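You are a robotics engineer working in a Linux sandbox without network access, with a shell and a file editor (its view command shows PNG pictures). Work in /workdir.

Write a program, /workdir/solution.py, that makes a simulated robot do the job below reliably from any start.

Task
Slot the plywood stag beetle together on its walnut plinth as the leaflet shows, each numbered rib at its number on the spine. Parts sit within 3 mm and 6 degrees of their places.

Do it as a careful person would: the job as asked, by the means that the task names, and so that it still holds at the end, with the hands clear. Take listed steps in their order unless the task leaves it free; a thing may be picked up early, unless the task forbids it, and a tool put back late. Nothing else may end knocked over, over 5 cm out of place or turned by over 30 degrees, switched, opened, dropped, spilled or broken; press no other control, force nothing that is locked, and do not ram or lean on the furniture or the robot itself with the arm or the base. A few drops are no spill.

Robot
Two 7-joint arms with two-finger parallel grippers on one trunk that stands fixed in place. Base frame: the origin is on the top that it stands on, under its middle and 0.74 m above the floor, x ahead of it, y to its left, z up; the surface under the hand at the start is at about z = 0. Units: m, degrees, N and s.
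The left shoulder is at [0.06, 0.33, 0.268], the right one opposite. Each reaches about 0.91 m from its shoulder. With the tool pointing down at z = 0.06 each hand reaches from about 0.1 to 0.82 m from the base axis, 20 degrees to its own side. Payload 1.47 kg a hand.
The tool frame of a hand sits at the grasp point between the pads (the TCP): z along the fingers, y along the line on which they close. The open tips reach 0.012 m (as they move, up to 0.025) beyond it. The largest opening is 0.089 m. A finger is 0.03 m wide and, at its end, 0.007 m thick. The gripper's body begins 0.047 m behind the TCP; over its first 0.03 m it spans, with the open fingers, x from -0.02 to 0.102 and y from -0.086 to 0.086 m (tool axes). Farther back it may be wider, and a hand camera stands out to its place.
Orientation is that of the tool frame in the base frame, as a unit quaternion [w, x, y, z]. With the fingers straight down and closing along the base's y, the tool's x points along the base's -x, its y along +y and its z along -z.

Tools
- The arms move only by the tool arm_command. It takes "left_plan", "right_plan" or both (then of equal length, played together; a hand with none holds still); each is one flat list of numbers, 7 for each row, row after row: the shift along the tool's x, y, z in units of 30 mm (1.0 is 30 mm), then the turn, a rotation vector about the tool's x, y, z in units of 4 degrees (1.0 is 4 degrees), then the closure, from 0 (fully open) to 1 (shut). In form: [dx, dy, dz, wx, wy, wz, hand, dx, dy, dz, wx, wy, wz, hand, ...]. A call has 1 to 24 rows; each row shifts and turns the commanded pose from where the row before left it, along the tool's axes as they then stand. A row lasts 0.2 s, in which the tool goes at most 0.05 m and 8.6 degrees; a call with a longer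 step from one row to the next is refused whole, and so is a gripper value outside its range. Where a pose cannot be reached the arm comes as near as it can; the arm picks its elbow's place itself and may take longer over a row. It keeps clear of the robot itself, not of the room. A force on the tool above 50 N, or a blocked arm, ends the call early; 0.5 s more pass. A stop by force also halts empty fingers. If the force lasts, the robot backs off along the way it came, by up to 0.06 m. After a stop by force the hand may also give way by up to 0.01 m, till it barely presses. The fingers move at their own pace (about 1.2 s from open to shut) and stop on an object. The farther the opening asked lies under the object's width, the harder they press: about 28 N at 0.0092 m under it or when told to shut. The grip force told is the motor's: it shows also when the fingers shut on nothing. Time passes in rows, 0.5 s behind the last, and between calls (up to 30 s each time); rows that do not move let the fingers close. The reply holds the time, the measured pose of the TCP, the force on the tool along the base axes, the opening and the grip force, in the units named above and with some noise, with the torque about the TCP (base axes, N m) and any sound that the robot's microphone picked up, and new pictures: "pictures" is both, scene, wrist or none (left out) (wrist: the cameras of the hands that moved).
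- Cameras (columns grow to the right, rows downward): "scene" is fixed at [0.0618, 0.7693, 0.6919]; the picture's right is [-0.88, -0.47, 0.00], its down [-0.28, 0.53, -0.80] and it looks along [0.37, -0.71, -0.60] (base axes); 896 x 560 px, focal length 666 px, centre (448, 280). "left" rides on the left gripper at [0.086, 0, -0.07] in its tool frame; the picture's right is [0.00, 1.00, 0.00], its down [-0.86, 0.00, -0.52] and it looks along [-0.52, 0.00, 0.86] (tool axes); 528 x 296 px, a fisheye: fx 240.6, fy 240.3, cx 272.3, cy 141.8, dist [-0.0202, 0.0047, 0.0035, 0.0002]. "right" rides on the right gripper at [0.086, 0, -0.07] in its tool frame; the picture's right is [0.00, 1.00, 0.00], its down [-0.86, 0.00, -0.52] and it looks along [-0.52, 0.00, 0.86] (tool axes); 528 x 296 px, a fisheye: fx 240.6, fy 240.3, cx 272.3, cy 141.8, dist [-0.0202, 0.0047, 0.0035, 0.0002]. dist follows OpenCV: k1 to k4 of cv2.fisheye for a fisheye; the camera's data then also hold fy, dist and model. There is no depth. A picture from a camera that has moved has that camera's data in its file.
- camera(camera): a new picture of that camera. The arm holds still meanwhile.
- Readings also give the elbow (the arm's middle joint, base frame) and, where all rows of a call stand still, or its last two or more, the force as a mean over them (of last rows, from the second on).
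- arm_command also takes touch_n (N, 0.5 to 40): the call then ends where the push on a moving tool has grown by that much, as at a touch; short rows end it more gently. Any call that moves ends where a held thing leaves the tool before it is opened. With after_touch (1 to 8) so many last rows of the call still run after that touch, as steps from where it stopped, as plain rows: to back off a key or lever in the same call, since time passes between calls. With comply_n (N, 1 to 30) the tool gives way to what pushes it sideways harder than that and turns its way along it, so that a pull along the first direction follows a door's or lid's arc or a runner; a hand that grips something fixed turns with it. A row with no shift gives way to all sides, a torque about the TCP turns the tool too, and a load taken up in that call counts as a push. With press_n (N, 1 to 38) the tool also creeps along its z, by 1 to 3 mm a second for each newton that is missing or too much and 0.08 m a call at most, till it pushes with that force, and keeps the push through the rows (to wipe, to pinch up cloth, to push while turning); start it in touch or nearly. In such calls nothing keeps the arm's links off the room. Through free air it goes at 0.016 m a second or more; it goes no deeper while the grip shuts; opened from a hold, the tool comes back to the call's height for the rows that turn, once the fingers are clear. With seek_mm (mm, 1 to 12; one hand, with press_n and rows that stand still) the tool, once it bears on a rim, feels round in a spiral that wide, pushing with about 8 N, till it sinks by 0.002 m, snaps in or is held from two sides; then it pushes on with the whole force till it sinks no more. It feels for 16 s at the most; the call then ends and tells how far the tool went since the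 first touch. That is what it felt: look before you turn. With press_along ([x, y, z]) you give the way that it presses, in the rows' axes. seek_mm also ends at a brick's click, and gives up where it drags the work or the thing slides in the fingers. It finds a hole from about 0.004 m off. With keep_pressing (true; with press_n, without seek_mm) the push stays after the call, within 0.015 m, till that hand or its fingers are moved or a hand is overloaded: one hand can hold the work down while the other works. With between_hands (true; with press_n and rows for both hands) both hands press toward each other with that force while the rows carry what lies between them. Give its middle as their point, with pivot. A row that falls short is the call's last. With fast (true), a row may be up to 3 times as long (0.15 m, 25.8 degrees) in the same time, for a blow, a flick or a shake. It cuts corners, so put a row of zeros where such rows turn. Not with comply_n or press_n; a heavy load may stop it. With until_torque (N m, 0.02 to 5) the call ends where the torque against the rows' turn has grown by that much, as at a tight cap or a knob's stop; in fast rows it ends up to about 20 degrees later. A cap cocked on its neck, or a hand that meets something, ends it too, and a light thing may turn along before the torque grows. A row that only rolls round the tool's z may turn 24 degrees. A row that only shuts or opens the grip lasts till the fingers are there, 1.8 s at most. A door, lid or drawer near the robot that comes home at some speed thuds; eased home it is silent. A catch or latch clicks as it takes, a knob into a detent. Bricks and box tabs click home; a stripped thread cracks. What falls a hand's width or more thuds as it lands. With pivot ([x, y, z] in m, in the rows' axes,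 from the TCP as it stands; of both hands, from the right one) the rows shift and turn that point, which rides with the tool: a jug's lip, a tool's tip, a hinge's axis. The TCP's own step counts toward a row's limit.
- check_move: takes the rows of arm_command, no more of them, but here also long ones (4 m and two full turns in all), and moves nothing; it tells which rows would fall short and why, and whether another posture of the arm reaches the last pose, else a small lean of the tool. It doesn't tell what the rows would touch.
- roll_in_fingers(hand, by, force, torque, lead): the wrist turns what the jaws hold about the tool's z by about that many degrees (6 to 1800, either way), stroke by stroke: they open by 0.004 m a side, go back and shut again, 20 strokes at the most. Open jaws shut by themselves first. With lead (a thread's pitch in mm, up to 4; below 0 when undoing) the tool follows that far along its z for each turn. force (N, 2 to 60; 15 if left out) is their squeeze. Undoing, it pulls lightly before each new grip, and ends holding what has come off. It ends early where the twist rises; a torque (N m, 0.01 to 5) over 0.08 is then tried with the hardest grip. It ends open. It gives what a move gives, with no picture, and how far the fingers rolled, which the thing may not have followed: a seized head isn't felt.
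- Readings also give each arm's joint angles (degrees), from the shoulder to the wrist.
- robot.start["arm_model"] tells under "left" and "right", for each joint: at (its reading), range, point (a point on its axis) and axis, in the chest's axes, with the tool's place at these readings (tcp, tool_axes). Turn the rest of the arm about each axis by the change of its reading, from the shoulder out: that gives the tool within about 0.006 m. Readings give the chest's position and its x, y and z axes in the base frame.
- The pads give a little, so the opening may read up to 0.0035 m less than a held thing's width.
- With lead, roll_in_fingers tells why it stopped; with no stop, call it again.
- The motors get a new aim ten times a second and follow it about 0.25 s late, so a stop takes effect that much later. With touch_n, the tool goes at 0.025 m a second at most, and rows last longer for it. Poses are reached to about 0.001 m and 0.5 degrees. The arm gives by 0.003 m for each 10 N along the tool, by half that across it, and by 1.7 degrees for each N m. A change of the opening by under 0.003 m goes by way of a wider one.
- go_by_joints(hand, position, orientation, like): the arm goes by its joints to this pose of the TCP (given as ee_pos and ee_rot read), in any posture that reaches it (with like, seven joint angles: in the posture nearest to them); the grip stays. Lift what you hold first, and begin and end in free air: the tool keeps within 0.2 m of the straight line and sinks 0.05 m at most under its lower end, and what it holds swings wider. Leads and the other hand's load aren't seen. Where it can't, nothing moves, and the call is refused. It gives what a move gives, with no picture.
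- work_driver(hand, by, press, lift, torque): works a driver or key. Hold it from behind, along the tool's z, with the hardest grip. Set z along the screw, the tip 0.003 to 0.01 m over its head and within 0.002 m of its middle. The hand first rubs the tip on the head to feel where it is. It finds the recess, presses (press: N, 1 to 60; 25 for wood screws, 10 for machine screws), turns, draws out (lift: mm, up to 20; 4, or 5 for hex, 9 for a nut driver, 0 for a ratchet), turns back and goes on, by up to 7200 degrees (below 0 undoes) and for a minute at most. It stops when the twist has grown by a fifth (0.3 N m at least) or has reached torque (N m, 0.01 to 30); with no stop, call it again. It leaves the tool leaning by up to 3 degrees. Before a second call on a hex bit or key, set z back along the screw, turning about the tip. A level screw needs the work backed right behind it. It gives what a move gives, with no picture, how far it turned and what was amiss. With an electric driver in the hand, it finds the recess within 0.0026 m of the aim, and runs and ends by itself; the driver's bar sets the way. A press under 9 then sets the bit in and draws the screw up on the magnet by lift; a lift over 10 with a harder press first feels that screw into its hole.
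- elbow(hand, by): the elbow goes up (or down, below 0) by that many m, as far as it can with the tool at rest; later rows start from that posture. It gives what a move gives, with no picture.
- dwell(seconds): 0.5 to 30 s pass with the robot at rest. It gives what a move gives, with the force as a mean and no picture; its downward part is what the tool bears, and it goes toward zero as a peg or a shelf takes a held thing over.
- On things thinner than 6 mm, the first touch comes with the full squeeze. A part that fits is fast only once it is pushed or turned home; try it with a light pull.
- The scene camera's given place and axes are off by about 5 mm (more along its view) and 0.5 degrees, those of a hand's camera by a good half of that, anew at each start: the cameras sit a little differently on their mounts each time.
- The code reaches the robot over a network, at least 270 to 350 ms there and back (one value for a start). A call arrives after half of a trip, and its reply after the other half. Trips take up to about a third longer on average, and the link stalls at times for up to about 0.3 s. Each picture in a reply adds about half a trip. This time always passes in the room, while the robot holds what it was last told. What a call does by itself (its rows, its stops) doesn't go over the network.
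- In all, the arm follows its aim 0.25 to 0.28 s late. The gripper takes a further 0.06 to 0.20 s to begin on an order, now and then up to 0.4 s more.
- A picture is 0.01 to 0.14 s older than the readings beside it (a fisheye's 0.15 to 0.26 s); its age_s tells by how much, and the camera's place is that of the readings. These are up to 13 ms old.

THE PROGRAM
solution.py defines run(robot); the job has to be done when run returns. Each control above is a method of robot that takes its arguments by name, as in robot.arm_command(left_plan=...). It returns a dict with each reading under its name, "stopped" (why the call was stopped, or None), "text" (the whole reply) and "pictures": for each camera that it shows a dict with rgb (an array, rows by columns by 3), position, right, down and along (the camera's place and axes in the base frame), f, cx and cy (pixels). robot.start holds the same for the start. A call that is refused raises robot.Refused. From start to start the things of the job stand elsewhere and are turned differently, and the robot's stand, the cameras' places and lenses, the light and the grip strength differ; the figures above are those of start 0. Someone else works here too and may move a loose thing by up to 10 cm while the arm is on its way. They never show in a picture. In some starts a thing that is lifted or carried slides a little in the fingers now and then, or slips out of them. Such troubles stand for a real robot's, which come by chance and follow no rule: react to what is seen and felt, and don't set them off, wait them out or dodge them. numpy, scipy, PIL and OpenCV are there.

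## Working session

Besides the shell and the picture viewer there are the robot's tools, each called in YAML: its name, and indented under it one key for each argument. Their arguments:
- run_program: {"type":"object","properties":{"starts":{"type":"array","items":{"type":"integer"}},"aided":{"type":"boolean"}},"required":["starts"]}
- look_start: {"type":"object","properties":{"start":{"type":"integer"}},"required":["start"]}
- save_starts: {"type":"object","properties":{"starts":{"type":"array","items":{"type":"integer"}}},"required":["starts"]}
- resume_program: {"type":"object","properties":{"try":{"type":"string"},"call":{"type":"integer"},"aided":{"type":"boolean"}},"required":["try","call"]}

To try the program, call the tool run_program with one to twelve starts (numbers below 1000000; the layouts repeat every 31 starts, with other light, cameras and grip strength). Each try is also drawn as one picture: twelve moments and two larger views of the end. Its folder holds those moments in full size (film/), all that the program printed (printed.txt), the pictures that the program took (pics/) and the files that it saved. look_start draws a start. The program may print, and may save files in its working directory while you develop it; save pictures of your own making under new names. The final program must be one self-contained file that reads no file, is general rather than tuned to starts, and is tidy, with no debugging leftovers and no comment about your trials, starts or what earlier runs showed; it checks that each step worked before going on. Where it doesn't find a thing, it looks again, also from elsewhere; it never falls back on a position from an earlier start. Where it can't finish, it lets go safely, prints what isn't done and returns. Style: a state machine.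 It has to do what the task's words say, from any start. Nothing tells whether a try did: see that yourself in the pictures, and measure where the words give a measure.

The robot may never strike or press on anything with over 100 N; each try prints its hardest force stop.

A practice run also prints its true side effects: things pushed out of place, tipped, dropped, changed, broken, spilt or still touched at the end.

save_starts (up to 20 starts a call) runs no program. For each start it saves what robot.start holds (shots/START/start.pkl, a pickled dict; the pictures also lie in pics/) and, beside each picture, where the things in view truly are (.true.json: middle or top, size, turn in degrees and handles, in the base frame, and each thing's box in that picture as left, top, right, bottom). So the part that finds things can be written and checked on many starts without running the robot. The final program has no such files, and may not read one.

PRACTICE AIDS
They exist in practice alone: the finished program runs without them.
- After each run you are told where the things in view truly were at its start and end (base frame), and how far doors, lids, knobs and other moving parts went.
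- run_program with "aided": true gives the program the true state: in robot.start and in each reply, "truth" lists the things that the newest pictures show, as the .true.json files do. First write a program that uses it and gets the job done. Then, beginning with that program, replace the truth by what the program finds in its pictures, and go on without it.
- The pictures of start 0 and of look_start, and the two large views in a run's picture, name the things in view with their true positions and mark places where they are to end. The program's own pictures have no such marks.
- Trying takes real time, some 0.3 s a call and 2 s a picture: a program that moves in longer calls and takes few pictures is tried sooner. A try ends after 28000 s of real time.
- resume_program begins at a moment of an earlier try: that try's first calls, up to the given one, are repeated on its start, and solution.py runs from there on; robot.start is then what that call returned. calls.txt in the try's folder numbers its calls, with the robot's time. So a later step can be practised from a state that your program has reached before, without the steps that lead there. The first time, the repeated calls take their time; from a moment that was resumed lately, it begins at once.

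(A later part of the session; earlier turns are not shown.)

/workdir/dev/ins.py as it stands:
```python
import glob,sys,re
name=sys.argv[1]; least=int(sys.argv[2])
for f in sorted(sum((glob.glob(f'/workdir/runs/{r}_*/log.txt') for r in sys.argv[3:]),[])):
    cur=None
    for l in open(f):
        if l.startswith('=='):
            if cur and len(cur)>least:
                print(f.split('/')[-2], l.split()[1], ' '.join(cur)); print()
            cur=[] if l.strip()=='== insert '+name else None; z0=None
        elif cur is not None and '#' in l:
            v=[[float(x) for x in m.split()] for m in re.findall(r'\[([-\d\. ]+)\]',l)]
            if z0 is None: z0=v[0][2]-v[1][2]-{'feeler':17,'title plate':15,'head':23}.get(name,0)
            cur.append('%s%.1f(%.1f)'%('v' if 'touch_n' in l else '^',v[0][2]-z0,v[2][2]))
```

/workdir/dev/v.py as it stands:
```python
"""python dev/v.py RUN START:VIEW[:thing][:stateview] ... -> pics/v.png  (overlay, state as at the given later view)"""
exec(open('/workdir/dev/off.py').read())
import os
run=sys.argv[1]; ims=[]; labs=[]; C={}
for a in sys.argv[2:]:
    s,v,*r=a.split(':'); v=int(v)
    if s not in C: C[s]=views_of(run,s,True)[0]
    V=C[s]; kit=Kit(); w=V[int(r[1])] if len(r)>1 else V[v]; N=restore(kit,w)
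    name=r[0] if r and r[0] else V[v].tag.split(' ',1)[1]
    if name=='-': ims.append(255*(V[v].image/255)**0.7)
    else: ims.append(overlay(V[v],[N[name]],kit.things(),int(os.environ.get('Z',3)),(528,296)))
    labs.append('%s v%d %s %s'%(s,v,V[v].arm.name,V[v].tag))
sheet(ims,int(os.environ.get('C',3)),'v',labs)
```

```bash
cd /workdir; python dev/ins.py "title plate" 4 029 030; python dev/ins.py "title plate" 4 034 | cut -c1-600
```

```text
029_start127 release v14.4(-1.2) v11.5(1.8) ^14.6(0.0) v11.0(1.5) ^14.6(-0.5) v0.5(2.7)

029_start129 release v13.8(-0.6) v1.6(-0.1) v1.6(0.9) ^1.5(0.7) v1.4(3.4) ^1.5(0.9) v1.4(3.7)

029_start136 release v15.5(-0.5) v10.9(0.5) ^14.1(0.0) v11.7(0.1) ^13.9(0.0) v0.1(0.2)

029_start141 release v15.7(-0.2) v11.2(0.8) ^14.5(0.3) v11.3(1.1) ^13.9(0.0) v11.3(0.4) ^14.8(0.0) v11.7(0.9) ^14.8(0.1) v0.4(0.8)

029_start146 release v14.8(-0.2) v11.5(0.2) ^14.3(-0.6) v11.8(-0.4) ^13.9(0.8) v11.9(-0.5) ^14.9(0.2) v11.4(0.5) ^13.5(0.4) v12.0(1.0) ^14.5(0.2) v0.2(1.3)

029_start147 release v15.0(-0.1) v11.0(1.0) ^15.6(0.7) v10.9(0.9) ^14.1(-0.1) v0.7(3.3)

030_start149 release v14.5(-0.5) v11.4(0.2) ^14.0(0.3) v11.4(-0.2) ^12.8(-0.9) v-0.3(3.1)

030_start150 release v15.8(0.0) v11.3(0.8) ^14.8(-0.3) v11.2(1.6) ^14.1(0.9) v11.1(-0.8) ^14.1(0.5) v11.0(1.0) ^14.8(0.1) v11.4(0.0) ^14.4(-0.3) v11.0(0.0) ^13.7(0.5) v12.1(0.9) ^14.3(-0.2) v10.5(0.2) ^14.3(0.5) v0.1(5.1)

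030_start166 release v14.4(-0.3) v3.1(0.0) v3.1(0.2) ^3.1(0.3) v3.1(1.0) ^3.1(-0.2) v3.0(1.5) ^3.1(1.3) v3.1(1.0) ^3.1(0.2) v3.1(0.3) ^3.0(0.2) v3.0(-1.2) ^3.1(0.0) v3.1(0.0) ^3.1(-0.3) v3.1(0.9) ^3.1(0.2) v3.1(0.5) ^3.0(-0.3) v3.0(1.3) ^3.1(-0.5) v3.1(0.2) ^3.1(0.3) v3.1(0.3) ^3.9(-0.1) v2.8(1.0) ^2.8(-0.5) v2.8(0.7) ^2.8(0.9) v2.8(0.3) ^2.8(1.0) v2.8(0.1) ^2.9(1.8) v2.9(6.8) ^2.9(0.1) v2.9(1.2)

034_start16 release v15.1(-0.1) v12.1(0.6) ^14.9(-0.1) v12.2(0.9) ^14.4(0.1) v12.1(0.5) ^14.5(0.1) v12.2(0.6) ^15.0(-0.6) v11.1(0.9) ^14.4(-0.5) v12.3(0.3) ^14.0(-0.6) v12.2(0.9) ^14.2(-0.1) v10.9(0.8) ^14.9(-0.7) v12.1(-0.1) ^14.6(-0.3) v0.6(0.1)

034_start179 recover v15.3(-0.3) v12.2(0.8) ^14.0(-0.3) v12.0(1.4) ^14.2(-0.7) v11.9(0.7) ^14.8(-0.5) v11.8(1.1) ^14.1(-0.5) v11.7(0.6) ^14.1(-0.4) v11.9(1.3) ^14.3(-1.0) v11.6(1.9) ^14.6(0.0) v11.6(0.8) ^13.9(-0.5) v11.8(0.4) ^14.4(-0.5) v11.8(0.4) ^13.8(0.1) v12.0(1.4) ^13.9(0.3) v11.6(1.2) ^14.6(0.0) v11.8(1.2) ^15.3(-1.0) v11.7(0.5) ^13.9(0.7) v11.4(0.6) ^14.4(0.1) v11.6(0.5) ^13.6(0.4) v11.5(0.5) ^14.2(-0.5) v11.8(0.9) ^38.8(0.3)

034_start179 recover v15.4(-0.1) v13.3(1.2) ^13.8(0.4) v13.3(-0.2) ^14.3(-1.0) v12.9(1.7) ^15.0(-0.8) v12.9(0.5) ^14.0(0.7) v13.2(2.2) ^14.2(-0.3) v12.7(1.1) ^14.1(0.9) v12.9(0.3) ^14.0(0.1) v13.2(0.9) ^13.4(-0.2) v13.1(0.8) ^13.6(-0.2) v13.1(0.4) ^14.2(-0.2) v13.1(0.6) ^13.9(-0.7) v12.9(0.8) ^13.7(-0.7) v13.1(0.8) ^13.9(-0.7) v13.0(0.7) ^13.8(-0.2) v12.8(0.8) ^14.0(-0.4) v13.1(0.2) ^13.7(-0.3) v13.0(0.7) ^14.5(0.3) v13.0(0.9) ^39.8(-0.3)

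034_start179 recover v15.4(0.9) v13.0(0.4) ^14.3(0.7) v13.1(1.6) ^13.9(0.2) v12.9(0.8) ^13.8(-0.4) v12.8(0.5) ^15.3(-0.8) v12.9(1.0) ^14.1(-1.2) v13.0(1.3) ^14.5(-0.4) v12.8(0.5) ^14.9(0.0) v12.7(0.8) ^13.8(-0.3) v12.6(0.6) ^14.0(-0.6) v12.6(0.4) ^14.5(0.0) v12.7(0.1) ^14.2(0.0) v12.7(0.5) ^13.6(-0.9) v12.6(0.2) ^14.9(0.1) v12.6(0.3) ^13.6(0.6) v12.5(0.9) ^14.4(0.2) v12.4(0.9) ^14.6(0.4) v12.3(0.4) ^13.7(-0.5) v12.4(0.3) ^39.4(-0.1)

034_start179 recover v14.9(-0.8) v12.4(0.3) ^14.6(-1.2) v12.6(0.7) ^14.6(-0.4) v12.6(0.7) ^14.2(0.2) v12.6(0.7) ^14.5(-0.9) v12.5(1.0) ^14.7(-0.5) v12.5(1.0) ^14.4(0.2) v12.3(1.2) ^13.3(0.4) v12.4(0.2) ^15.1(-0.9) v12.2(0.5) ^14.1(-0.1) v12.3(0.1) ^14.0(0.0) v12.2(0.3) ^14.1(-0.9) v12.0(-0.4) ^14.2(0.0) v11.9(0.3) ^14.1(-0.4) v11.8(0.4) ^15.0(-0.9) v12.0(0.7) ^15.0(-0.5) v11.1(0.5) ^14.9(0.2) v11.9(0.8) ^14.6(-0.5) v11.8(1.6) ^39.0(0.8)

034_start179 recover v16.0(0.0) v12.0(-0.2) ^14.3(0.2) v12.0(0.9) ^14.2(0.3) v12.2(0.2) ^13.2(-0.5) v11.8(0.7) ^14.0(-0.9) v12.0(1.1) ^13.9(0.0) v11.9(0.7) ^13.9(0.6) v11.9(1.7) ^15.0(-0.4) v12.1(0.6) ^14.3(0.0) v11.9(-0.3) ^14.3(0.1) v11.9(-0.4) ^13.7(-0.2) v12.0(0.6) ^14.4(-0.3) v11.9(0.8) ^14.9(-0.2) v12.0(0.0) ^14.1(0.3) v11.9(1.8) ^13.9(-0.4) v11.8(2.0) ^13.8(0.3) v11.8(1.8) ^14.1(0.7) v11.8(0.0) ^15.0(-0.4) v11.8(0.6) ^36.9(0.2)

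034_start179 recover v14.8(-0.5) v11.1(1.3) ^14.5(-0.1) v11.2(0.9) ^14.5(0.0) v11.1(1.8) ^14.6(-0.4) v11.1(-0.5) ^13.8(0.9) v11.1(1.5) ^14.2(-0.2) v11.1(1.6) ^14.7(-0.8) v11.1(0.6) ^14.4(-1.2) v11.0(0.8) ^15.4(0.4) v11.1(0.3) ^14.4(-0.7) v11.0(1.0) ^14.9(-0.6) v11.0(-0.3) ^14.7(0.2) v11.1(0.3) ^14.5(0.1) v11.3(0.4) ^14.6(0.2) v11.0(1.2) ^13.7(0.3) v11.2(0.3) ^14.0(-0.5) v11.2(1.8) ^13.6(-0.7) v11.1(0.2) ^14.3(0.1) v11.1(1.2) ^36.3(0.2)

034_start179 recover v14.8(-0.1) v11.2(0.8) ^14.4(0.4) v11.0(1.0) ^14.3(-0.6) v11.1(0.9) ^13.3(-0.2) v11.1(0.8) ^14.5(-0.1) v11.2(0.0) ^14.3(0.8) v11.2(0.3) ^14.8(0.3) v11.2(1.7) ^13.6(-0.2) v11.2(1.0) ^13.9(-0.1) v11.1(0.1) ^14.5(0.3) v11.2(0.6) ^14.0(0.1) v11.1(0.4) ^14.4(-0.8) v11.1(0.5) ^14.3(0.1) v11.1(1.5) ^14.3(-0.4) v11.1(1.2) ^14.0(-0.2) v11.3(1.2) ^13.7(0.5) v11.0(2.0) ^14.4(0.3) v10.9(-0.2) ^14.5(0.5) v11.1(1.2) ^36.1(0.2)

034_start179 recover v15.1(-1.0) v11.2(0.3) ^14.2(-0.8) v11.3(1.3) ^14.1(0.1) v11.0(0.8) ^14.5(0.3) v11.3(0.2) ^14.1(0.8) v11.0(1.3) ^14.3(0.1) v11.3(0.5) ^14.1(-0.5) v11.1(1.9) ^14.2(-0.6) v11.2(0.4) ^14.1(0.4) v11.0(1.8) ^15.3(0.2) v11.2(0.6) ^14.2(-0.7) v11.2(0.3) ^14.3(0.2) v11.1(1.6) ^14.3(-1.1) v11.2(0.8) ^14.2(0.4) v11.1(0.1) ^14.1(-0.6) v11.1(0.2) ^14.6(0.2) v11.1(0.6) ^14.3(-0.1) v11.1(1.4) ^14.1(0.1) v11.2(1.0) ^36.3(-0.7)

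034_start179 recover v13.8(-0.5) v11.2(-0.3) ^14.8(0.1) v11.1(0.0) ^14.3(0.8) v11.4(0.2) ^14.4(-0.1) v11.1(0.7) ^14.5(0.0) v11.3(0.7) ^14.3(-0.4) v11.1(0.6) ^13.7(-0.6) v11.3(-0.2) ^14.5(0.1) v11.0(0.2) ^14.3(0.1) v11.2(0.1) ^13.1(0.5) v11.2(1.1) ^14.4(0.1) v11.1(0.9) ^14.6(-0.7) v11.1(0.8) ^15.5(0.4) v11.1(1.4) ^14.2(-0.2) v11.1(-0.6) ^14.3(0.8) v11.2(1.1) ^14.3(-0.4) v10.8(0.5) ^14.4(0.6) v11.1(2.1) ^14.1(-0.6) v11.0(0.3) ^36.4(0.6)

034_start179 recover v14.6(0.8) v11.1(0.6) ^14.6(0.1) v10.9(0.2) ^15.6(0.4) v11.2(1.7) ^14.1(0.6) v10.9(0.9) ^14.0(0.1) v11.2(0.5) ^14.1(-1.0) v11.0(1.1) ^14.7(-0.3) v11.4(1.4) ^14.2(-0.3) v11.1(0.6)

034_start181 recover v15.0(-0.8) v12.1(0.3) ^14.2(-0.1) v12.2(0.4) ^14.0(0.1) v12.2(0.3) ^14.2(0.1) v12.2(0.9) ^14.2(0.3) v12.3(0.2) ^14.1(0.1) v12.1(0.1) ^13.8(-0.4) v12.4(1.4) ^13.9(-0.7) v11.9(0.8) ^14.8(0.1) v12.2(1.0) ^14.0(-0.7) v12.1(-0.4) ^13.9(0.0) v11.9(-0.1) ^14.9(-0.1) v12.0(1.6) ^13.9(0.4) v12.0(0.8) ^14.0(-0.3) v12.0(0.3) ^14.7(0.3) v12.0(1.4) ^14.3(-1.1) v11.9(0.4) ^15.0(-0.3) v12.0(1.1) ^14.2(0.1) v11.9(1.4) ^38.8(-0.5)

034_start187 release v15.7(-0.8) v11.4(-0.9) ^15.3(-0.4) v11.9(0.5) ^14.0(0.3) v11.7(1.2) ^15.1(-0.8) v11.7(1.4) ^14.1(-0.2) v0.0(4.2)
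```

```bash
cd /workdir; python dev/v.py 034 187:160:feeler 187:161:feeler 187:162:- 187:163:- && python -c "
from PIL import Image; print(Image.open('pics/v.png').size)"
```

```text
(1584, 592)
```

View /workdir/pics/v.png

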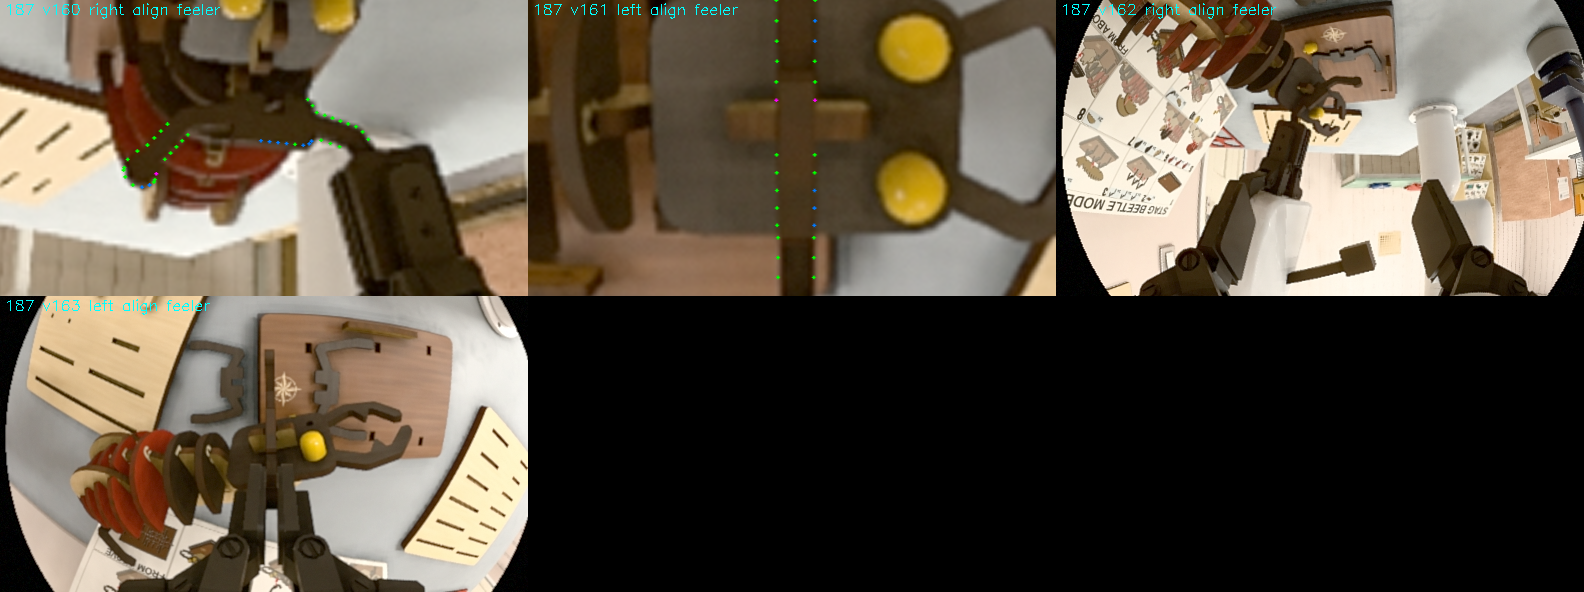

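```bash
cd /workdir; python - <<'E'
import glob,re,numpy as np
for f in sorted(glob.glob('runs/03[04]_*/log.txt')):
    out=[]
    for h in 'lr':
        F=[[float(x) for x in re.findall(r'\[([-\d\. ]+)\]',l)[2].split()] for l in open(f) if "'pictures'" in l and f' {h} r1 ' in l]
        F=np.array(F); out.append('%s n%d mean %s sd %s minz %.1f'%(h,len(F),F.mean(0).round(2),F.std(0).round(2),F[:,2].min()))
    print(f[5:-8],*out)
E
grep -v REFUSED runs/034_start179/log.txt | awk '/== approach title plate/{p=1} p' | grep -v "touch_n\|r[0-9]* *at" | cut -c1-170 | head -90
```

```text
030_start148 l n193 mean [ 0.01  0.   -0.01] sd [0.18 0.19 0.18] minz -0.5 r n77 mean [-0.01 -0.02 -0.  ] sd [0.19 0.18 0.18] minz -0.5
030_start149 l n74 mean [-0.01 -0.02 -0.01] sd [0.19 0.19 0.21] minz -0.6 r n57 mean [ 0.01  0.   -0.03] sd [0.18 0.17 0.2 ] minz -0.5
030_start150 l n76 mean [ 0.01 -0.01 -0.02] sd [0.18 0.16 0.18] minz -0.6 r n55 mean [-0.02  0.02  0.  ] sd [0.19 0.18 0.23] minz -0.7
030_start151 l n79 mean [-0.02  0.01 -0.03] sd [0.21 0.2  0.18] minz -0.4 r n51 mean [0.   0.03 0.01] sd [0.19 0.19 0.19] minz -0.4
030_start152 l n122 mean [ 0.02 -0.    0.01] sd [0.2  0.2  0.21] minz -0.4 r n81 mean [-0.01 -0.    0.  ] sd [0.18 0.2  0.18] minz -0.4
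030_start153 l n78 mean [ 0.01  0.01 -0.01] sd [0.18 0.19 0.22] minz -0.6 r n70 mean [ 0.01  0.01 -0.05] sd [0.19 0.21 0.21] minz -0.7
030_start158 l n70 mean [ 0.03 -0.03 -0.03] sd [0.21 0.21 0.19] minz -0.5 r n61 mean [ 0.    0.   -0.03] sd [0.17 0.16 0.19] minz -0.5
030_start160 l n117 mean [-0.01  0.02 -0.01] sd [0.2  0.18 0.19] minz -0.6 r n99 mean [ 0.02  0.01 -0.02] sd [0.2 0.2 0.2] minz -0.6
030_start162 l n80 mean [-0.02 -0.02 -0.04] sd [0.19 0.16 0.21] minz -0.7 r n62 mean [-0.03 -0.03  0.03] sd [0.17 0.18 0.19] minz -0.4
030_start164 l n56 mean [-0.02  0.    0.01] sd [0.19 0.13 0.2 ] minz -0.4 r n75 mean [-0.02 -0.01 -0.03] sd [0.18 0.19 0.19] minz -0.5
030_start166 l n76 mean [ 0.01 -0.   -0.01] sd [0.2  0.22 0.2 ] minz -0.5 r n58 mean [ 0.01 -0.03  0.02] sd [0.21 0.18 0.2 ] minz -0.4
030_start175 l n83 mean [-0.    0.01 -0.04] sd [0.19 0.2  0.23] minz -0.8 r n57 mean [-0.02 -0.   -0.01] sd [0.17 0.17 0.17] minz -0.5
034_start0 l n50 mean [ 0.03  0.02 -0.04] sd [0.17 0.19 0.16] minz -0.3 r n61 mean [ 0.   -0.01 -0.04] sd [0.19 0.19 0.2 ] minz -0.5
034_start16 l n108 mean [ 0.01  0.   -0.02] sd [0.16 0.19 0.22] minz -0.6 r n74 mean [-0.02  0.03 -0.02] sd [0.22 0.17 0.19] minz -0.4
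034_start179 l n82 mean [ 0.04 -0.05 -0.04] sd [0.2  0.19 0.22] minz -0.5 r n69 mean [ 0.04  0.04 -0.02] sd [0.17 0.16 0.19] minz -0.5
034_start181 l n76 mean [-0.02  0.03 -0.03] sd [0.22 0.18 0.19] minz -0.4 r n58 mean [-0.02  0.03 -0.01] sd [0.18 0.2  0.19] minz -0.5
034_start183 l n166 mean [ 0.01 -0.01 -0.01] sd [0.19 0.2  0.2 ] minz -0.6 r n111 mean [ 0.01 -0.   -0.01] sd [0.19 0.17 0.18] minz -0.5
034_start187 l n397 mean [-0.02 -0.   -0.  ] sd [0.19 0.19 0.19] minz -0.5 r n154 mean [-0.    0.01  0.  ] sd [0.18 0.17 0.26] minz -0.5
== approach title plate
   #528 t=1316 r go  at [298.2 -64.5  99. ] err [ 0.4 -0.5 -0.3] F [-0.2 -0.3 -0.5] gap 88.2 [ 44. -11.   8. 154. -14.  34.  77.]
   #529 t=1317 r r1 {'pictures': 'wrist'} at [298.4 -64.2  99. ] err [ 0.6 -0.2 -0.3] F [-0.1 -0.  -0.1] gap 88.2 
     fit v130 0.92 | rack of the spine [ 0.  -0.1  0.   0.   0.  -0. ] | rack of the spine 110/111
     fit v130 0.82 | title plate [ 0.1  0.  -0.  -0.2  0.   0. ] | title plate 69/82
== grip title plate
== carry title plate
   #533 t=1329 l go  at [257.7 528.3 330.8] err [-0.3  0.3  0.8] F [ 0.1 -0.2  0.5] gap 19.9 [-44. -39.  -1. 134.  -1.  85.   1.]
   #535 t=1333 r go  at [252.2 199.4 190.1] err [ 0.6 -0.   0.1] F [ 0.6 -0.1 -0.2] gap 75.7 [ 68.  13.   2. 110.   0.  47.  -4.]
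== align title plate
   #537 t=1342 l go  at [377.6 241.6 207.3] err [-0.4  1.1  0.3] F [ 1.   0.6 -0.7] gap 19.9 [ 12.  -3.  -4. 124.  10.  87.  19.]
   #538 t=1344 l r1 {'pictures': 'wrist'} at [378.1 240.2 207.3] err [ 0.1 -0.3  0.3] F [-0.   0.2 -0.2] gap 19.9 
   #539 t=1345 r r1 {'pictures': 'wrist'} at [251.1 199.1  73.3] err [-0.5 -0.3  1. ] F [-0.   0.  -0.4] gap 75.7 
     fit v132 0.79 | plinth [-0.  -0.3  0.   0.   0.  -0.1] | plinth 105/114
     fit v132 0.91 | title plate [-0.  -0.2  0.2  0.3 -0.  -0. ] | title plate 82/88
     fit v132 0.97 | title plate [-0.  -0.3  0.1  0.5 -0.1 -0.1] | title plate 87/88
== insert title plate
== recover title plate
== carry title plate
   #578 t=1420 r go  at [251.  199.2 189.8] err [-0.4 -0.  -0.2] F [ 0.3 -1.3 -1.3] gap 75.7 [ 69.  13.   1. 110.   1.  47.  -4.]
== align title plate
   #580 t=1427 l go  at [378.6 241.2 206.3] err [ 0.1  0.3 -0.1] F [ 0.2 -0.2  0.1] gap 19.9 [ 12.  -3.  -4. 123.  10.  87.  19.]
   #581 t=1428 l r1 {'pictures': 'wrist'} at [378.5 241.1 206.3] err [-0.   0.2 -0.1] F [-0.2 -0.1  0. ] gap 19.9 
   #582 t=1430 r r1 {'pictures': 'wrist'} at [251.5 198.4  72.6] err [ 0.1 -0.8  0.3] F [-0.   0.1  0.3] gap 75.7 
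     fit v134 0.78 | plinth [-0.3  0.2  0.   0.   0.   0.2] | plinth 103/107
     fit v134 0.35 | title plate [ 0.  -0.2  0.1  0.1  0.   0. ] | title plate 29/81
     fit v134 0.85 | title plate [-0.  -0.2  1.5  2.6 -0.  -0. ] | title plate 75/86
== insert title plate
== recover title plate
== carry title plate
   #621 t=1498 r go  at [250.7 199.5 189.6] err [-0.7  0.  -0.4] F [-0.1 -0.1 -0.4] gap 75.7 [ 65.  13.   5. 110.  -1.  47.  -3.]
== align title plate
   #623 t=1504 l go  at [377.6 241.5 207.2] err [-0.4 -0.  -0. ] F [-1.3 -0.1 -0.2] gap 19.9 [ 12.  -3.  -4. 124.  10.  87.  19.]
   #624 t=1506 l r1 {'pictures': 'wrist'} at [377.7 241.5 207.2] err [-0.3 -0.  -0. ] F [0.2 0.4 0.2] gap 19.9 
   #625 t=1507 r r1 {'pictures': 'wrist'} at [250.7 199.   72.5] err [-0.7 -0.5  0.2] F [-0.  -0.2  0. ] gap 75.7 
     fit v136 0.79 | plinth [ 0.1 -0.1  0.   0.   0.  -0. ] | plinth 100/107
     fit v136 0.89 | title plate [-0.   0.1 -0.1 -0.4  0.   0. ] | title plate 74/81
     fit v136 0.87 | title plate [ 0.   0.3  0.3 -1.1 -0.1 -0.1] | title plate 72/81
== insert title plate
== recover title plate
== carry title plate
   #664 t=1576 r go  at [251.9 199.  190.4] err [ 0.5 -0.4  0.4] F [-0.2 -0.1  0.4] gap 75.7 [ 64.  13.   6. 110.  -1.  47.  -3.]
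== align title plate
   #666 t=1583 l go  at [378.8 240.9 207.1] err [ 0.6 -0.2 -0.1] F [ 0.4  0.2 -0.2] gap 19.9 [ 12.  -3.  -3. 123.  10.  87.  19.]
   #667 t=1584 l r1 {'pictures': 'wrist'} at [378.7 240.9 207.1] err [ 0.5 -0.2 -0.1] F [ 0.2 -0.   0. ] gap 19.9 
   #668 t=1585 r r1 {'pictures': 'wrist'} at [251.2 198.4  72.7] err [-0.2 -1.   0.4] F [-0.1 -0.1 -0.1] gap 75.7 
     fit v138 0.77 | plinth [ 0.1  0.1  0.   0.   0.  -0. ] | plinth 104/108
     fit v138 0.48 | title plate [-0.   0.3 -0.2 -0.   0.   0. ] | title plate 43/87
     fit v138 0.93 | title plate [ 0.   0.8 -0.2 -1.9  0.   0.1] | title plate 78/82
== insert title plate
== recover title plate
== carry title plate
   #707 t=1662 r go  at [ 391.5 -149.8  189.8] err [ 0.  -0.3 -0.2] F [ 0.1 -0.7 -0.8] gap 75.7 [  28.   -9.   -3.  132.    7.   65. -143.]
== align title plate
   #710 t=1673 l go  at [ 223.9 -105.3  239.7] err [ 0.1 -0.1 -0.3] F [0.3 0.1 0.4] gap 19.9 [ 88. -10.  -4. 134. -53.  52. -78.]
   #712 t=1678 l r1 {'pictures': 'wrist'} at [ 223.2 -104.9  166.7] err [-0.6  0.3 -0.4] F [ 0.1 -0.2 -0.5] gap 19.9 
   #713 t=1679 r r1 {'pictures': 'wrist'} at [ 392.4 -149.    64.3] err [0.9 0.5 0. ] F [ 0.  -0.1  0.1] gap 75.7 
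     fit v140 0.96 | rack of the spine [-0.3 -0.   0.   0.   0.  -0.1] | rack of the spine 163/167
     fit v140 0.38 | title plate [ 0.   0.1 -0.3 -0.1 -0.  -0. ] | title plate 61/157
     fit v140 0.58 | title plate [-0.  -0.2 -0.4 -3.3 -0.1 -0.1] | title plate 93/157
     settle v140 title plate 2 0.67 35 [ 379.5 -145.5   21.9] [-4. -4. 75.]
     fit v140 0.54 | title plate [0.  0.  0.3 0.4 0.  0.1] | title plate 95/175
== insert title plate
== recover title plate
== carry title plate
   #752 t=1753 l go  at [433.9 293.4 288.1] err [0.1 0.7 0.2] F [-1.1 -0.8 -0.9] gap 19.9 [ 21. -24.  -1. 134. -27.  69. -39.]
   #753 t=1755 l go  at [257.4 527.6 330.2] err [-0.6 -0.4  0.2] F [ 0.  -0.8  0.6] gap 19.9 [-44. -39.  -1. 134.  -1.  85.   1.]
   #754 t=1760 r go  at [341.1 -75.1  64.7] err [-0.4  0.1  0.4] F [-0.2  0.7 -0.8] gap 75.7 [ 36.  -1.   8. 151. -20.  26.  76.]
== align title plate
   #755 t=1762 l go  at [257.2 523.1 327. ] err [ 0.5 -0.2  0.2] F [-0.4 -0.3 -0.1] gap 19.9 [-43. -40.  -1. 135.  -0.  85.   1.]
   #756 t=1766 l go  at [106.2  58.2 326.9] err [-0.7  0.   0.1] F [-0.1 -0.8 -0.1] gap 19.9 [  79.  -40.    1.  135.    0.   85. -104.]
   #757 t=1768 l go  at [213.2   2.2 289.1] err [-0.5  0.5 -0.9] F [-0.4  0.2 -1.1] gap 19.9 [  82.  -45.   -2.  156.  -46.   49. -104.]
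   #759 t=1774 l r1 {'pictures': 'wrist'} at [214.    2.  166.7] err [ 0.3  0.3 -0.8] F [ 0.1 -0.1 -0.2] gap 19.9 
   #760 t=1776 r r1 {'pictures': 'wrist'} at [341.2 -75.4  64.6] err [-0.3 -0.2  0.3] F [ 0.2  0.1 -0.3] gap 75.7 
     fit v142 0.98 | rack of the spine [-0.   0.3  0.   0.   0.  -0. ] | rack of the spine 253/255
     fit v142 0.48 | title plate [ 0.  -0.2 -0.8  0.2 -0.  -0. ] | title plate 77/157
     fit v142 0.74 | title plate [ 0.  -1.2 -1.2 -4.1  0.  -0.1] | title plate 120/160
     settle v142 title plate 2 0.74 60 [352.9 -78.4  31. ] [  -2.    3. -104.]
     fit v142 0.74 | title plate [ 0.  -0.1 -0.  -0.3  0.   0. ] | title plate 120/160
== insert title plate
== recover title plate
== carry title plate
   #799 t=1852 r go  at [363.  -80.9 149.5] err [-0.3  0.1 -0.5] F [ 0.3  0.5 -0.1] gap 75.7 [  37.   -4.   -2.  134.    9.   56. -135.]
== align title plate
   #801 t=1858 l go  at [212.7   1.6 165.8] err [ 0.3 -0.2 -0.4] F [0.5 1.  0. ] gap 19.9 [ 71. -30.   3. 166. -68.  28. -79.]
   #802 t=1859 l r1 {'pictures': 'wrist'} at [212.8   1.7 165.8] err [ 0.4 -0.1 -0.4] F [0.  0.2 0.4] gap 19.9 
   #803 t=1860 r r1 {'pictures': 'wrist'} at [364.8 -81.8  63.7] err [ 1.5 -0.8 -0.6] F [-0.1 -0.1  0.2] gap 75.7 
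     fit v144 0.99 | rack of the spine [-0.1  0.   0.   0.   0.  -0. ] | rack of the spine 244/244
     fit v144 0.71 | title plate [ 0.   0.1  0.1  0.  -0.  -0. ] | title plate 117/163
     fit v144 0.70 | title plate [-0.   0.2  0.3  0.  -0.  -0. ] | title plate 114/161
```

```bash
cd /workdir; cat src/h_scout.py; cat dev/e46.py
```

```text
# ---------------------------------------------------------------- looking around

ROUGHLY = (5, 5, 2, 0, 0, 3)   # uncertainties: mm along and degrees about a thing's axes
SLID = (3, 3, 0, 0, 0, 1)
RESTING = (5, 5, 0, 0, 0, 10)
MOUNTED = (3.5, 3, 3.5, 0.3, 0.3, 0.3)
IN_SLOT = (0.5, 0.3, 0.2, 2, 0.3, 0.3)
AS_GRIPPED = (0.4, 0.2, 0.4, 0.3, 0.7, 0.3)
IN_FINGERS = (2, 0.2, 2, 0.5, 3, 0.5)
SLIPPED = (2.5, 0.2, 2.5, 0.5, 5, 0.5)
IN_MODEL = (0.6, 0.6, 0.3, 0.8, 0.4, 0.3)
ANYHOW = (1.5, 1.5, 3, 2, 2, 2)
ASKEW = (2, 2, 3, 5, 5, 3)
# where the left hand looks for an overview, as x, y, azimuth, elevation; the right hand mirrors it
LOOKOUTS = (230, 110, 140, 85), (490, 170, 180, 98), (530, 440, 180, 98), (300, 520, 180, 98), (130, 600, 250, 90)


def sights(distances, azimuths, elevations, slack=(0, 20, -20, 40, -40)):
    """Ways of looking, (cost, distance, azimuth, elevation); earlier distances and elevations are preferred."""
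    return [(near + low + abs(off) / 25, distance, azimuth + off, elevation)
            for near, distance in enumerate(distances) for low, elevation in enumerate(elevations)
            for azimuth in azimuths for off in slack]


class Scout:
    """Finds the things on the table."""

    def __init__(self, kit, arms):
        self.kit, self.arms = kit, arms
        self.views, self.rounds, self.calibrated = [], 0, False

    def survey(self):
        self.overview()
        self.find_furniture()
        if not self.calibrated:
            self.calibrate(self.views + self.circle_plinth(12))
            self.calibrated = True
        for part in reversed(self.kit.parts):
            if part.local is None and not any(self.find_seated(part, seat) for seat in part.haunts):
                self.find_loose(part)

    def fit(self, views, thing, uncertainty, reaches=(6, 2)):
        """Fits a thing, with what it carries, from where it is believed to be."""
        return Fit(views, self.kit.things(), self.kit.stack(thing), {thing: uncertainty}).run(reaches)

    def confirm(self, views, thing):
        """Makes sure that a thing on the table has stayed where it was, and refines its pose."""
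        fit = self.fit(views, thing, SLID)
        if fit.denies(thing, 0.62):
            fit.undo()
            raise Lost(thing)

    def find_in_fingers(self, views, part, trust):
        """Fits a held part anew, where the views speak for that by more than the trust in its believed pose."""
        believed, middle = part.local, shift(*apply(part.local, part.middle))
        unmoved = self.fit(views, part, AS_GRIPPED, (2,))
        unmoved.undo()
        best = self.fit(views, part, IN_FINGERS, (6, 3, 2))
        if best.denies(part, 0.8) and not part.glossy:
            slides = [shift(*-drop * part.parent.pose[2, :3] * (1, 0, 1)) @ middle @ turn(y=angle) @ inverse(middle) @ believed
                      for drop in (2, 7, 12, 17) for angle in (0, 8, -8, 17, -17)]
            self.settle(views, part, slides, SLIPPED)
            slid = self.fit(views, part, IN_FINGERS, (2, 2))
            best = slid if slid.beats(best, 0.4) else best
        best.place(best.value)
        if not best.beats(unmoved, trust):
            part.local = believed

    def sits_well(self, views, part):
        """Whether a part shows just where its seat should hold it."""
        believed = part.pose @ shift(*part.middle)
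        fit = Fit(views, self.kit.things(), [part], {part: ANYHOW}).run((8, 3, 2))
        distance, angle = separation(believed, part.pose @ shift(*part.middle))
        fit.undo()
        if fit.denies(part, 0.4):
            raise Lost(part)
        return distance < 2.7 and angle < 5.5

    def watch(self, stance, part):
        """Pictures of a held part and of where it is to go: the other hand's, if it can take one, and the holder's."""
        arm, things, views = stance.arm, self.kit.resting(), []
        target = (apply(stance.pose, part.middle) + part.centre) / 2
        azimuths = heading(stance.pose) + np.array([90, -90])
        options = [(cost + 5 * hidden(part, viewpoint(target, *sight) @ CAMERA_MOUNT, things), *sight)
                   for cost, *sight in sights((190, 240, 300), azimuths, (25, 38, 50), range(-60, 61, 15))]
        with suppress(NoWay):
            views.append(arm.other.look(target, options, arm.balls([arm.joints, stance.joints])))
        return views + [arm.picture()]

    def overview(self):
        """New pictures of the whole table, from other places than the last time."""
        nearer, aside = 40 - 40 * cos(137 * self.rounds), 70 * sin(137 * self.rounds)
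        self.views, self.rounds = [], self.rounds + 1
        for arm, (x, y, azimuth, elevation) in itertools.product(self.arms, LOOKOUTS):
            with suppress(NoWay):
                self.views.append(arm.look((x - nearer, y * arm.side + aside, 0),
                                           sights([430], [azimuth * arm.side], [elevation, elevation - 10])))
        if len(self.views) < len(LOOKOUTS):
            raise Trouble("the table cannot be overlooked")

    def arms_for(self, target):
        """The arms, the one first for which the target lies better."""
        return sorted(self.arms, key=lambda arm: abs(math.dist(target[:2], arm.linkage.shoulder[:2]) - 380))

    def settle(self, views, thing, poses, uncertainty, reaches=(6, 2)):
        """Fits a thing, with what it carries, from each pose on its carrier. Leaves it at the best fit."""
        fits = []
        for pose in poses:
            thing.local = pose
            fits.append(self.fit(views, thing, uncertainty, reaches))
        best = max(fits, key=Fit.evidence)
        best.place(best.value)
        return best

    def find_slab(self, slab, kind):
        """Finds a rack or the plinth in the overview."""
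        if slab.known:
            with suppress(Lost):
                return self.confirm(self.views, slab)
        before, fits = slab.local, []
        for pose in Chart(self.views, []).rectangles(kind, slab, 2):
            view = min(self.views, key=lambda view: view.off_centre(pose[:3, 3]))
            fits.append(self.settle([view], slab, [pose @ turn(z=angle) for angle in (0, 90, 180, 270)], ROUGHLY))
        best = max(fits, key=Fit.support, default=None)
        if best is None or best.support() < 0.65:
            slab.local = before
            raise Trouble(f"the {slab.name} is not to be seen")
        best.place(best.value)
        slab.local[2, 3] = 0

    def find_furniture(self):
        kit = self.kit
        for slab, kind in ((kit.plinth, is_walnut), (kit.racks[0], is_ply), (kit.racks[1], is_ply)):
            self.find_slab(slab, kind)
        self.calibrate(self.views)
        if not kit.leaflet.known:
            feet = Chart(self.views, kit.things()).leaflet_foot()
            if not feet or self.settle(self.views, kit.leaflet, feet, (6, 15, 0, 0, 0, 2), (14, 4, 2)).support() < 0.35:
                kit.leaflet.local = None
                raise Trouble("the leaflet is not to be seen")
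            kit.extinguisher.local = shift(y=kit.leaflet.pose[1, 3])

    def calibrate(self, views):
        """Fits where the cameras sit on the hands together with the plinth and the racks."""
        slabs = [self.kit.plinth, *self.kit.racks]
        free = {**dict.fromkeys(slabs, SLID), **{arm.camera: MOUNTED for arm in self.arms if not self.calibrated}}
        return Fit(views, self.kit.things(), slabs, free).run((8, 3, 2))

    @staticmethod
    def circle(arm, centre):
        """Close pictures of a point from as many of three sides as the arm gets to."""
        views, bearing = [], math.degrees(math.atan2(*(centre - arm.linkage.shoulder)[1::-1]))
        for side, elevations in ((100, (55, 65)), (180, (85, 95)), (-100, (55, 65))):
            with suppress(NoWay):
                views.append(arm.look(centre, sights((220, 270), [bearing + side], elevations)))
        return views

    def circle_plinth(self, height):
        return [view for arm in self.arms[::-1] for view in self.circle(arm, apply(self.kit.plinth.pose, (0, 0, height)))]

    def close_views(self, centre):
        """Pictures of a point from close by, eked out with the overview where too few can be had."""
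        views = []
        for arm in self.arms_for(centre):
            views += self.circle(arm, centre) if len(views) < 3 else []
        return views + sorted(self.views, key=lambda view: view.off_centre(centre))[:max(3 - len(views), 0)]

    def find_seated(self, part, seat):
        """Looks for a part in a seat, where it may also sit askew or too high."""
        views = self.close_views(apply(seat.pose, part.middle))
        part.sit(seat)
        with suppress(Lost):
            enough = 0.5 if seat is part.goal else 0.67
            if self.sits_well(views, part) and self.fit(views, part, IN_SLOT, (3, 2)).support(part) > enough:
                return True
        raised = [shift(z=share * seat.stroke) @ seat.place for share in (0, 0.25, 0.5, 0.75, 1)]
        part.done = False
        if self.settle(views, part, raised, ASKEW, (8, 3, 2)).support(part) < 0.6:
            part.local = None
        return part.known

    def recognise(self, views, part, spot):
        """The pose in which the views show a loose part near a spot, if they do."""
        things, part.parent = self.kit.things(), None
        if part.glossy:
            near = np.linalg.norm(GRID - spot[:2], axis=-1) < 50
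            poses = [shift(*place) @ rest for surface in LEVELS
                     for place in Chart(views, things, surface).spots(part, near, 1) for rest in part.rests]
            found = poses and self.settle(views, part, poses, RESTING, (7, 3, 2)).support() > 0.3
            found = found and self.settle(views, part, [part.either_way_up(views)], RESTING, (3, 2)).support() > 0.45
        else:
            askew = self.settle(views, part, Hunt(views, things, part, spot).poses(), ASKEW, (4, 2, 2))
            pose, square = part.pose, self.settle(views, part, [levelled(part)], RESTING, (3, 2))
            best = askew if askew.beats(square, 0.15 if part.distance(pose, part.pose) > 2.5 else 0.6) else square
            best.place(best.value)
            found = best.evidence() > 45
        pose, part.local = part.local, None
        return pose if found else None

    def likely_spots(self, part):
        """Spots along a part's last way, and those where the overview shows patches of its colour."""
        likelihood = (np.abs(GRID - (285, self.kit.leaflet.pose[1, 3])) < (355, 620)).all(-1)
        if part.trail:
            start, end = part.trail[0], part.trail[-1]
            way = np.linspace(start, end, 1 + math.ceil((math.dist(start, end) - 30) / 130))
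            likelihood = likelihood * (1 + 2 * np.exp(-(np.linalg.norm(GRID[..., None, :] - way, axis=-1).min(-1) / 150) ** 2))
            yield from np.insert(way, 2, 16, axis=1)
        for surface in LEVELS if part.trail else [TABLE]:
            yield from Chart(self.views, self.kit.things(), surface).spots(part, likelihood, 4 if surface == TABLE else 2)

    def find_loose(self, part):
        """Looks closely at the likely spots, and once more where the part turns up far aside."""
        for spot in self.likely_spots(part):
            pose = self.recognise(self.close_views(spot), part, spot)
            if pose is not None and math.dist(spot, apply(pose, part.middle)) > 40:
                spot = apply(pose, part.middle)
                pose = self.recognise(self.close_views(spot), part, spot)
            if pose is not None:
                return part.found_loose(pose)
        raise Trouble(f"the {part.name} is not to be seen")

_bump=Arm.bump
def bump(self):
    b=_bump(self); print('  bump',self.force,self.torque,self.torque@np.cross(self.pose[:3,1],(0,0,1)),'tcp',self.pose[:3,3].round(),'block',b.centre.round()); return b
Arm.bump=bump
_found=Part.found_loose
def found(self,pose):
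    _found(self,pose); print('  found',self.name,self.centre.round(),'tilt %.0f'%np.degrees(np.arccos(np.clip(self.pose[2,2],-1,1))),'view',len(VIEWS))
Part.found_loose=found
DONE=set()
_carry=Job.carry
def carry(self):
    p,kit=self.part,self.kit; arm=p.parent
    if p is kit.neck and 'neck' not in DONE and p.trail[0][0]>500:
        DONE.add('neck'); L=kit.leaflet.pose[:3,3]
        st=self.planner.to_seat([(0,kit.seat_at(shift(L[0]+25,L[1]+390)@turn(z=90)))],arm,p,self.grasp); arm.hover(st)
        c=shift(*st.pose[:3,3]); arm.move((shift(z=12)@c@turn(y=28)@inverse(c)@st.tool,5)); arm.set_gap(30); arm.move((shift(z=50)@arm.aim,8)); arm.set_gap(0)
    if 'eye' in DONE and 'eye2' not in DONE:
        DONE.add('eye2'); r=np.random.default_rng(int(kit.plinth.pose[0,3]))
        seat=kit.seat_at(kit.plinth.pose@shift(r.uniform(140,165),r.uniform(-15,15)))
        st=self.planner.to_seat([(0,seat)],arm,p,self.grasp); arm.hover(st); arm.move((st.tool,3),touch_n=3)
        p.attach(None,st.pose); arm.let_go(st.gap); p.found_loose(st.pose); return self.choose
    return _carry(self)
Job.carry=carry
_choose=Job.choose
def choose(self):
    kit=self.kit; due=kit.todo() and kit.todo()[0]
    if due is kit.head and 'eye' not in DONE and kit.room_for(kit.eyes[0],kit.plinth.pose@shift(165)):
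        e=max(kit.eyes,key=lambda e:e.pose[2,2]); DONE.add('eye'); self.part=e
        self.stance=self.planner.pick(e,e.pose,partial(self.planner.to_seat,[(0,kit.seat_at(kit.plinth.pose@shift(150)))])); return self.approach
    if due is kit.neck and 'neck' in DONE and 'neck2' not in DONE:
        DONE.add('neck2'); p=self.part=due; way=shift(kit.leaflet.pose[0,3]+78-apply(p.pose,p.points)[:,0].max())
        st=min(self.planner.stance(a,p,g,p.pose,(0,),Manner(38)).plus(g.cost) for g in both_ways(presses(p)) for a in self.arms[:1])
        self.stance=st._replace(seat=kit.seat_at(way@p.pose)); return self.approach
    n=_choose(self)
    if n==self.approach and self.part.parent is None: print('  plan',self.part.name,self.stance.arm.name,'cost %.0f'%self.stance.cost,'back',self.stance.back[:3,3].round(),self.stance.seat and (self.stance.seat.pose-self.stance.pose)[:2,3].round())
    return n
Job.choose=choose
_insert=Job.insert
def insert(self):
    p=self.part
    if p.name=='title plate' and 'plate' not in DONE:
        DONE.add('plate'); p.local=p.local@shift(y=2.3*(-1)**int(self.kit.plinth.pose[0,3]))
    return _insert(self)
Job.insert=insert
```

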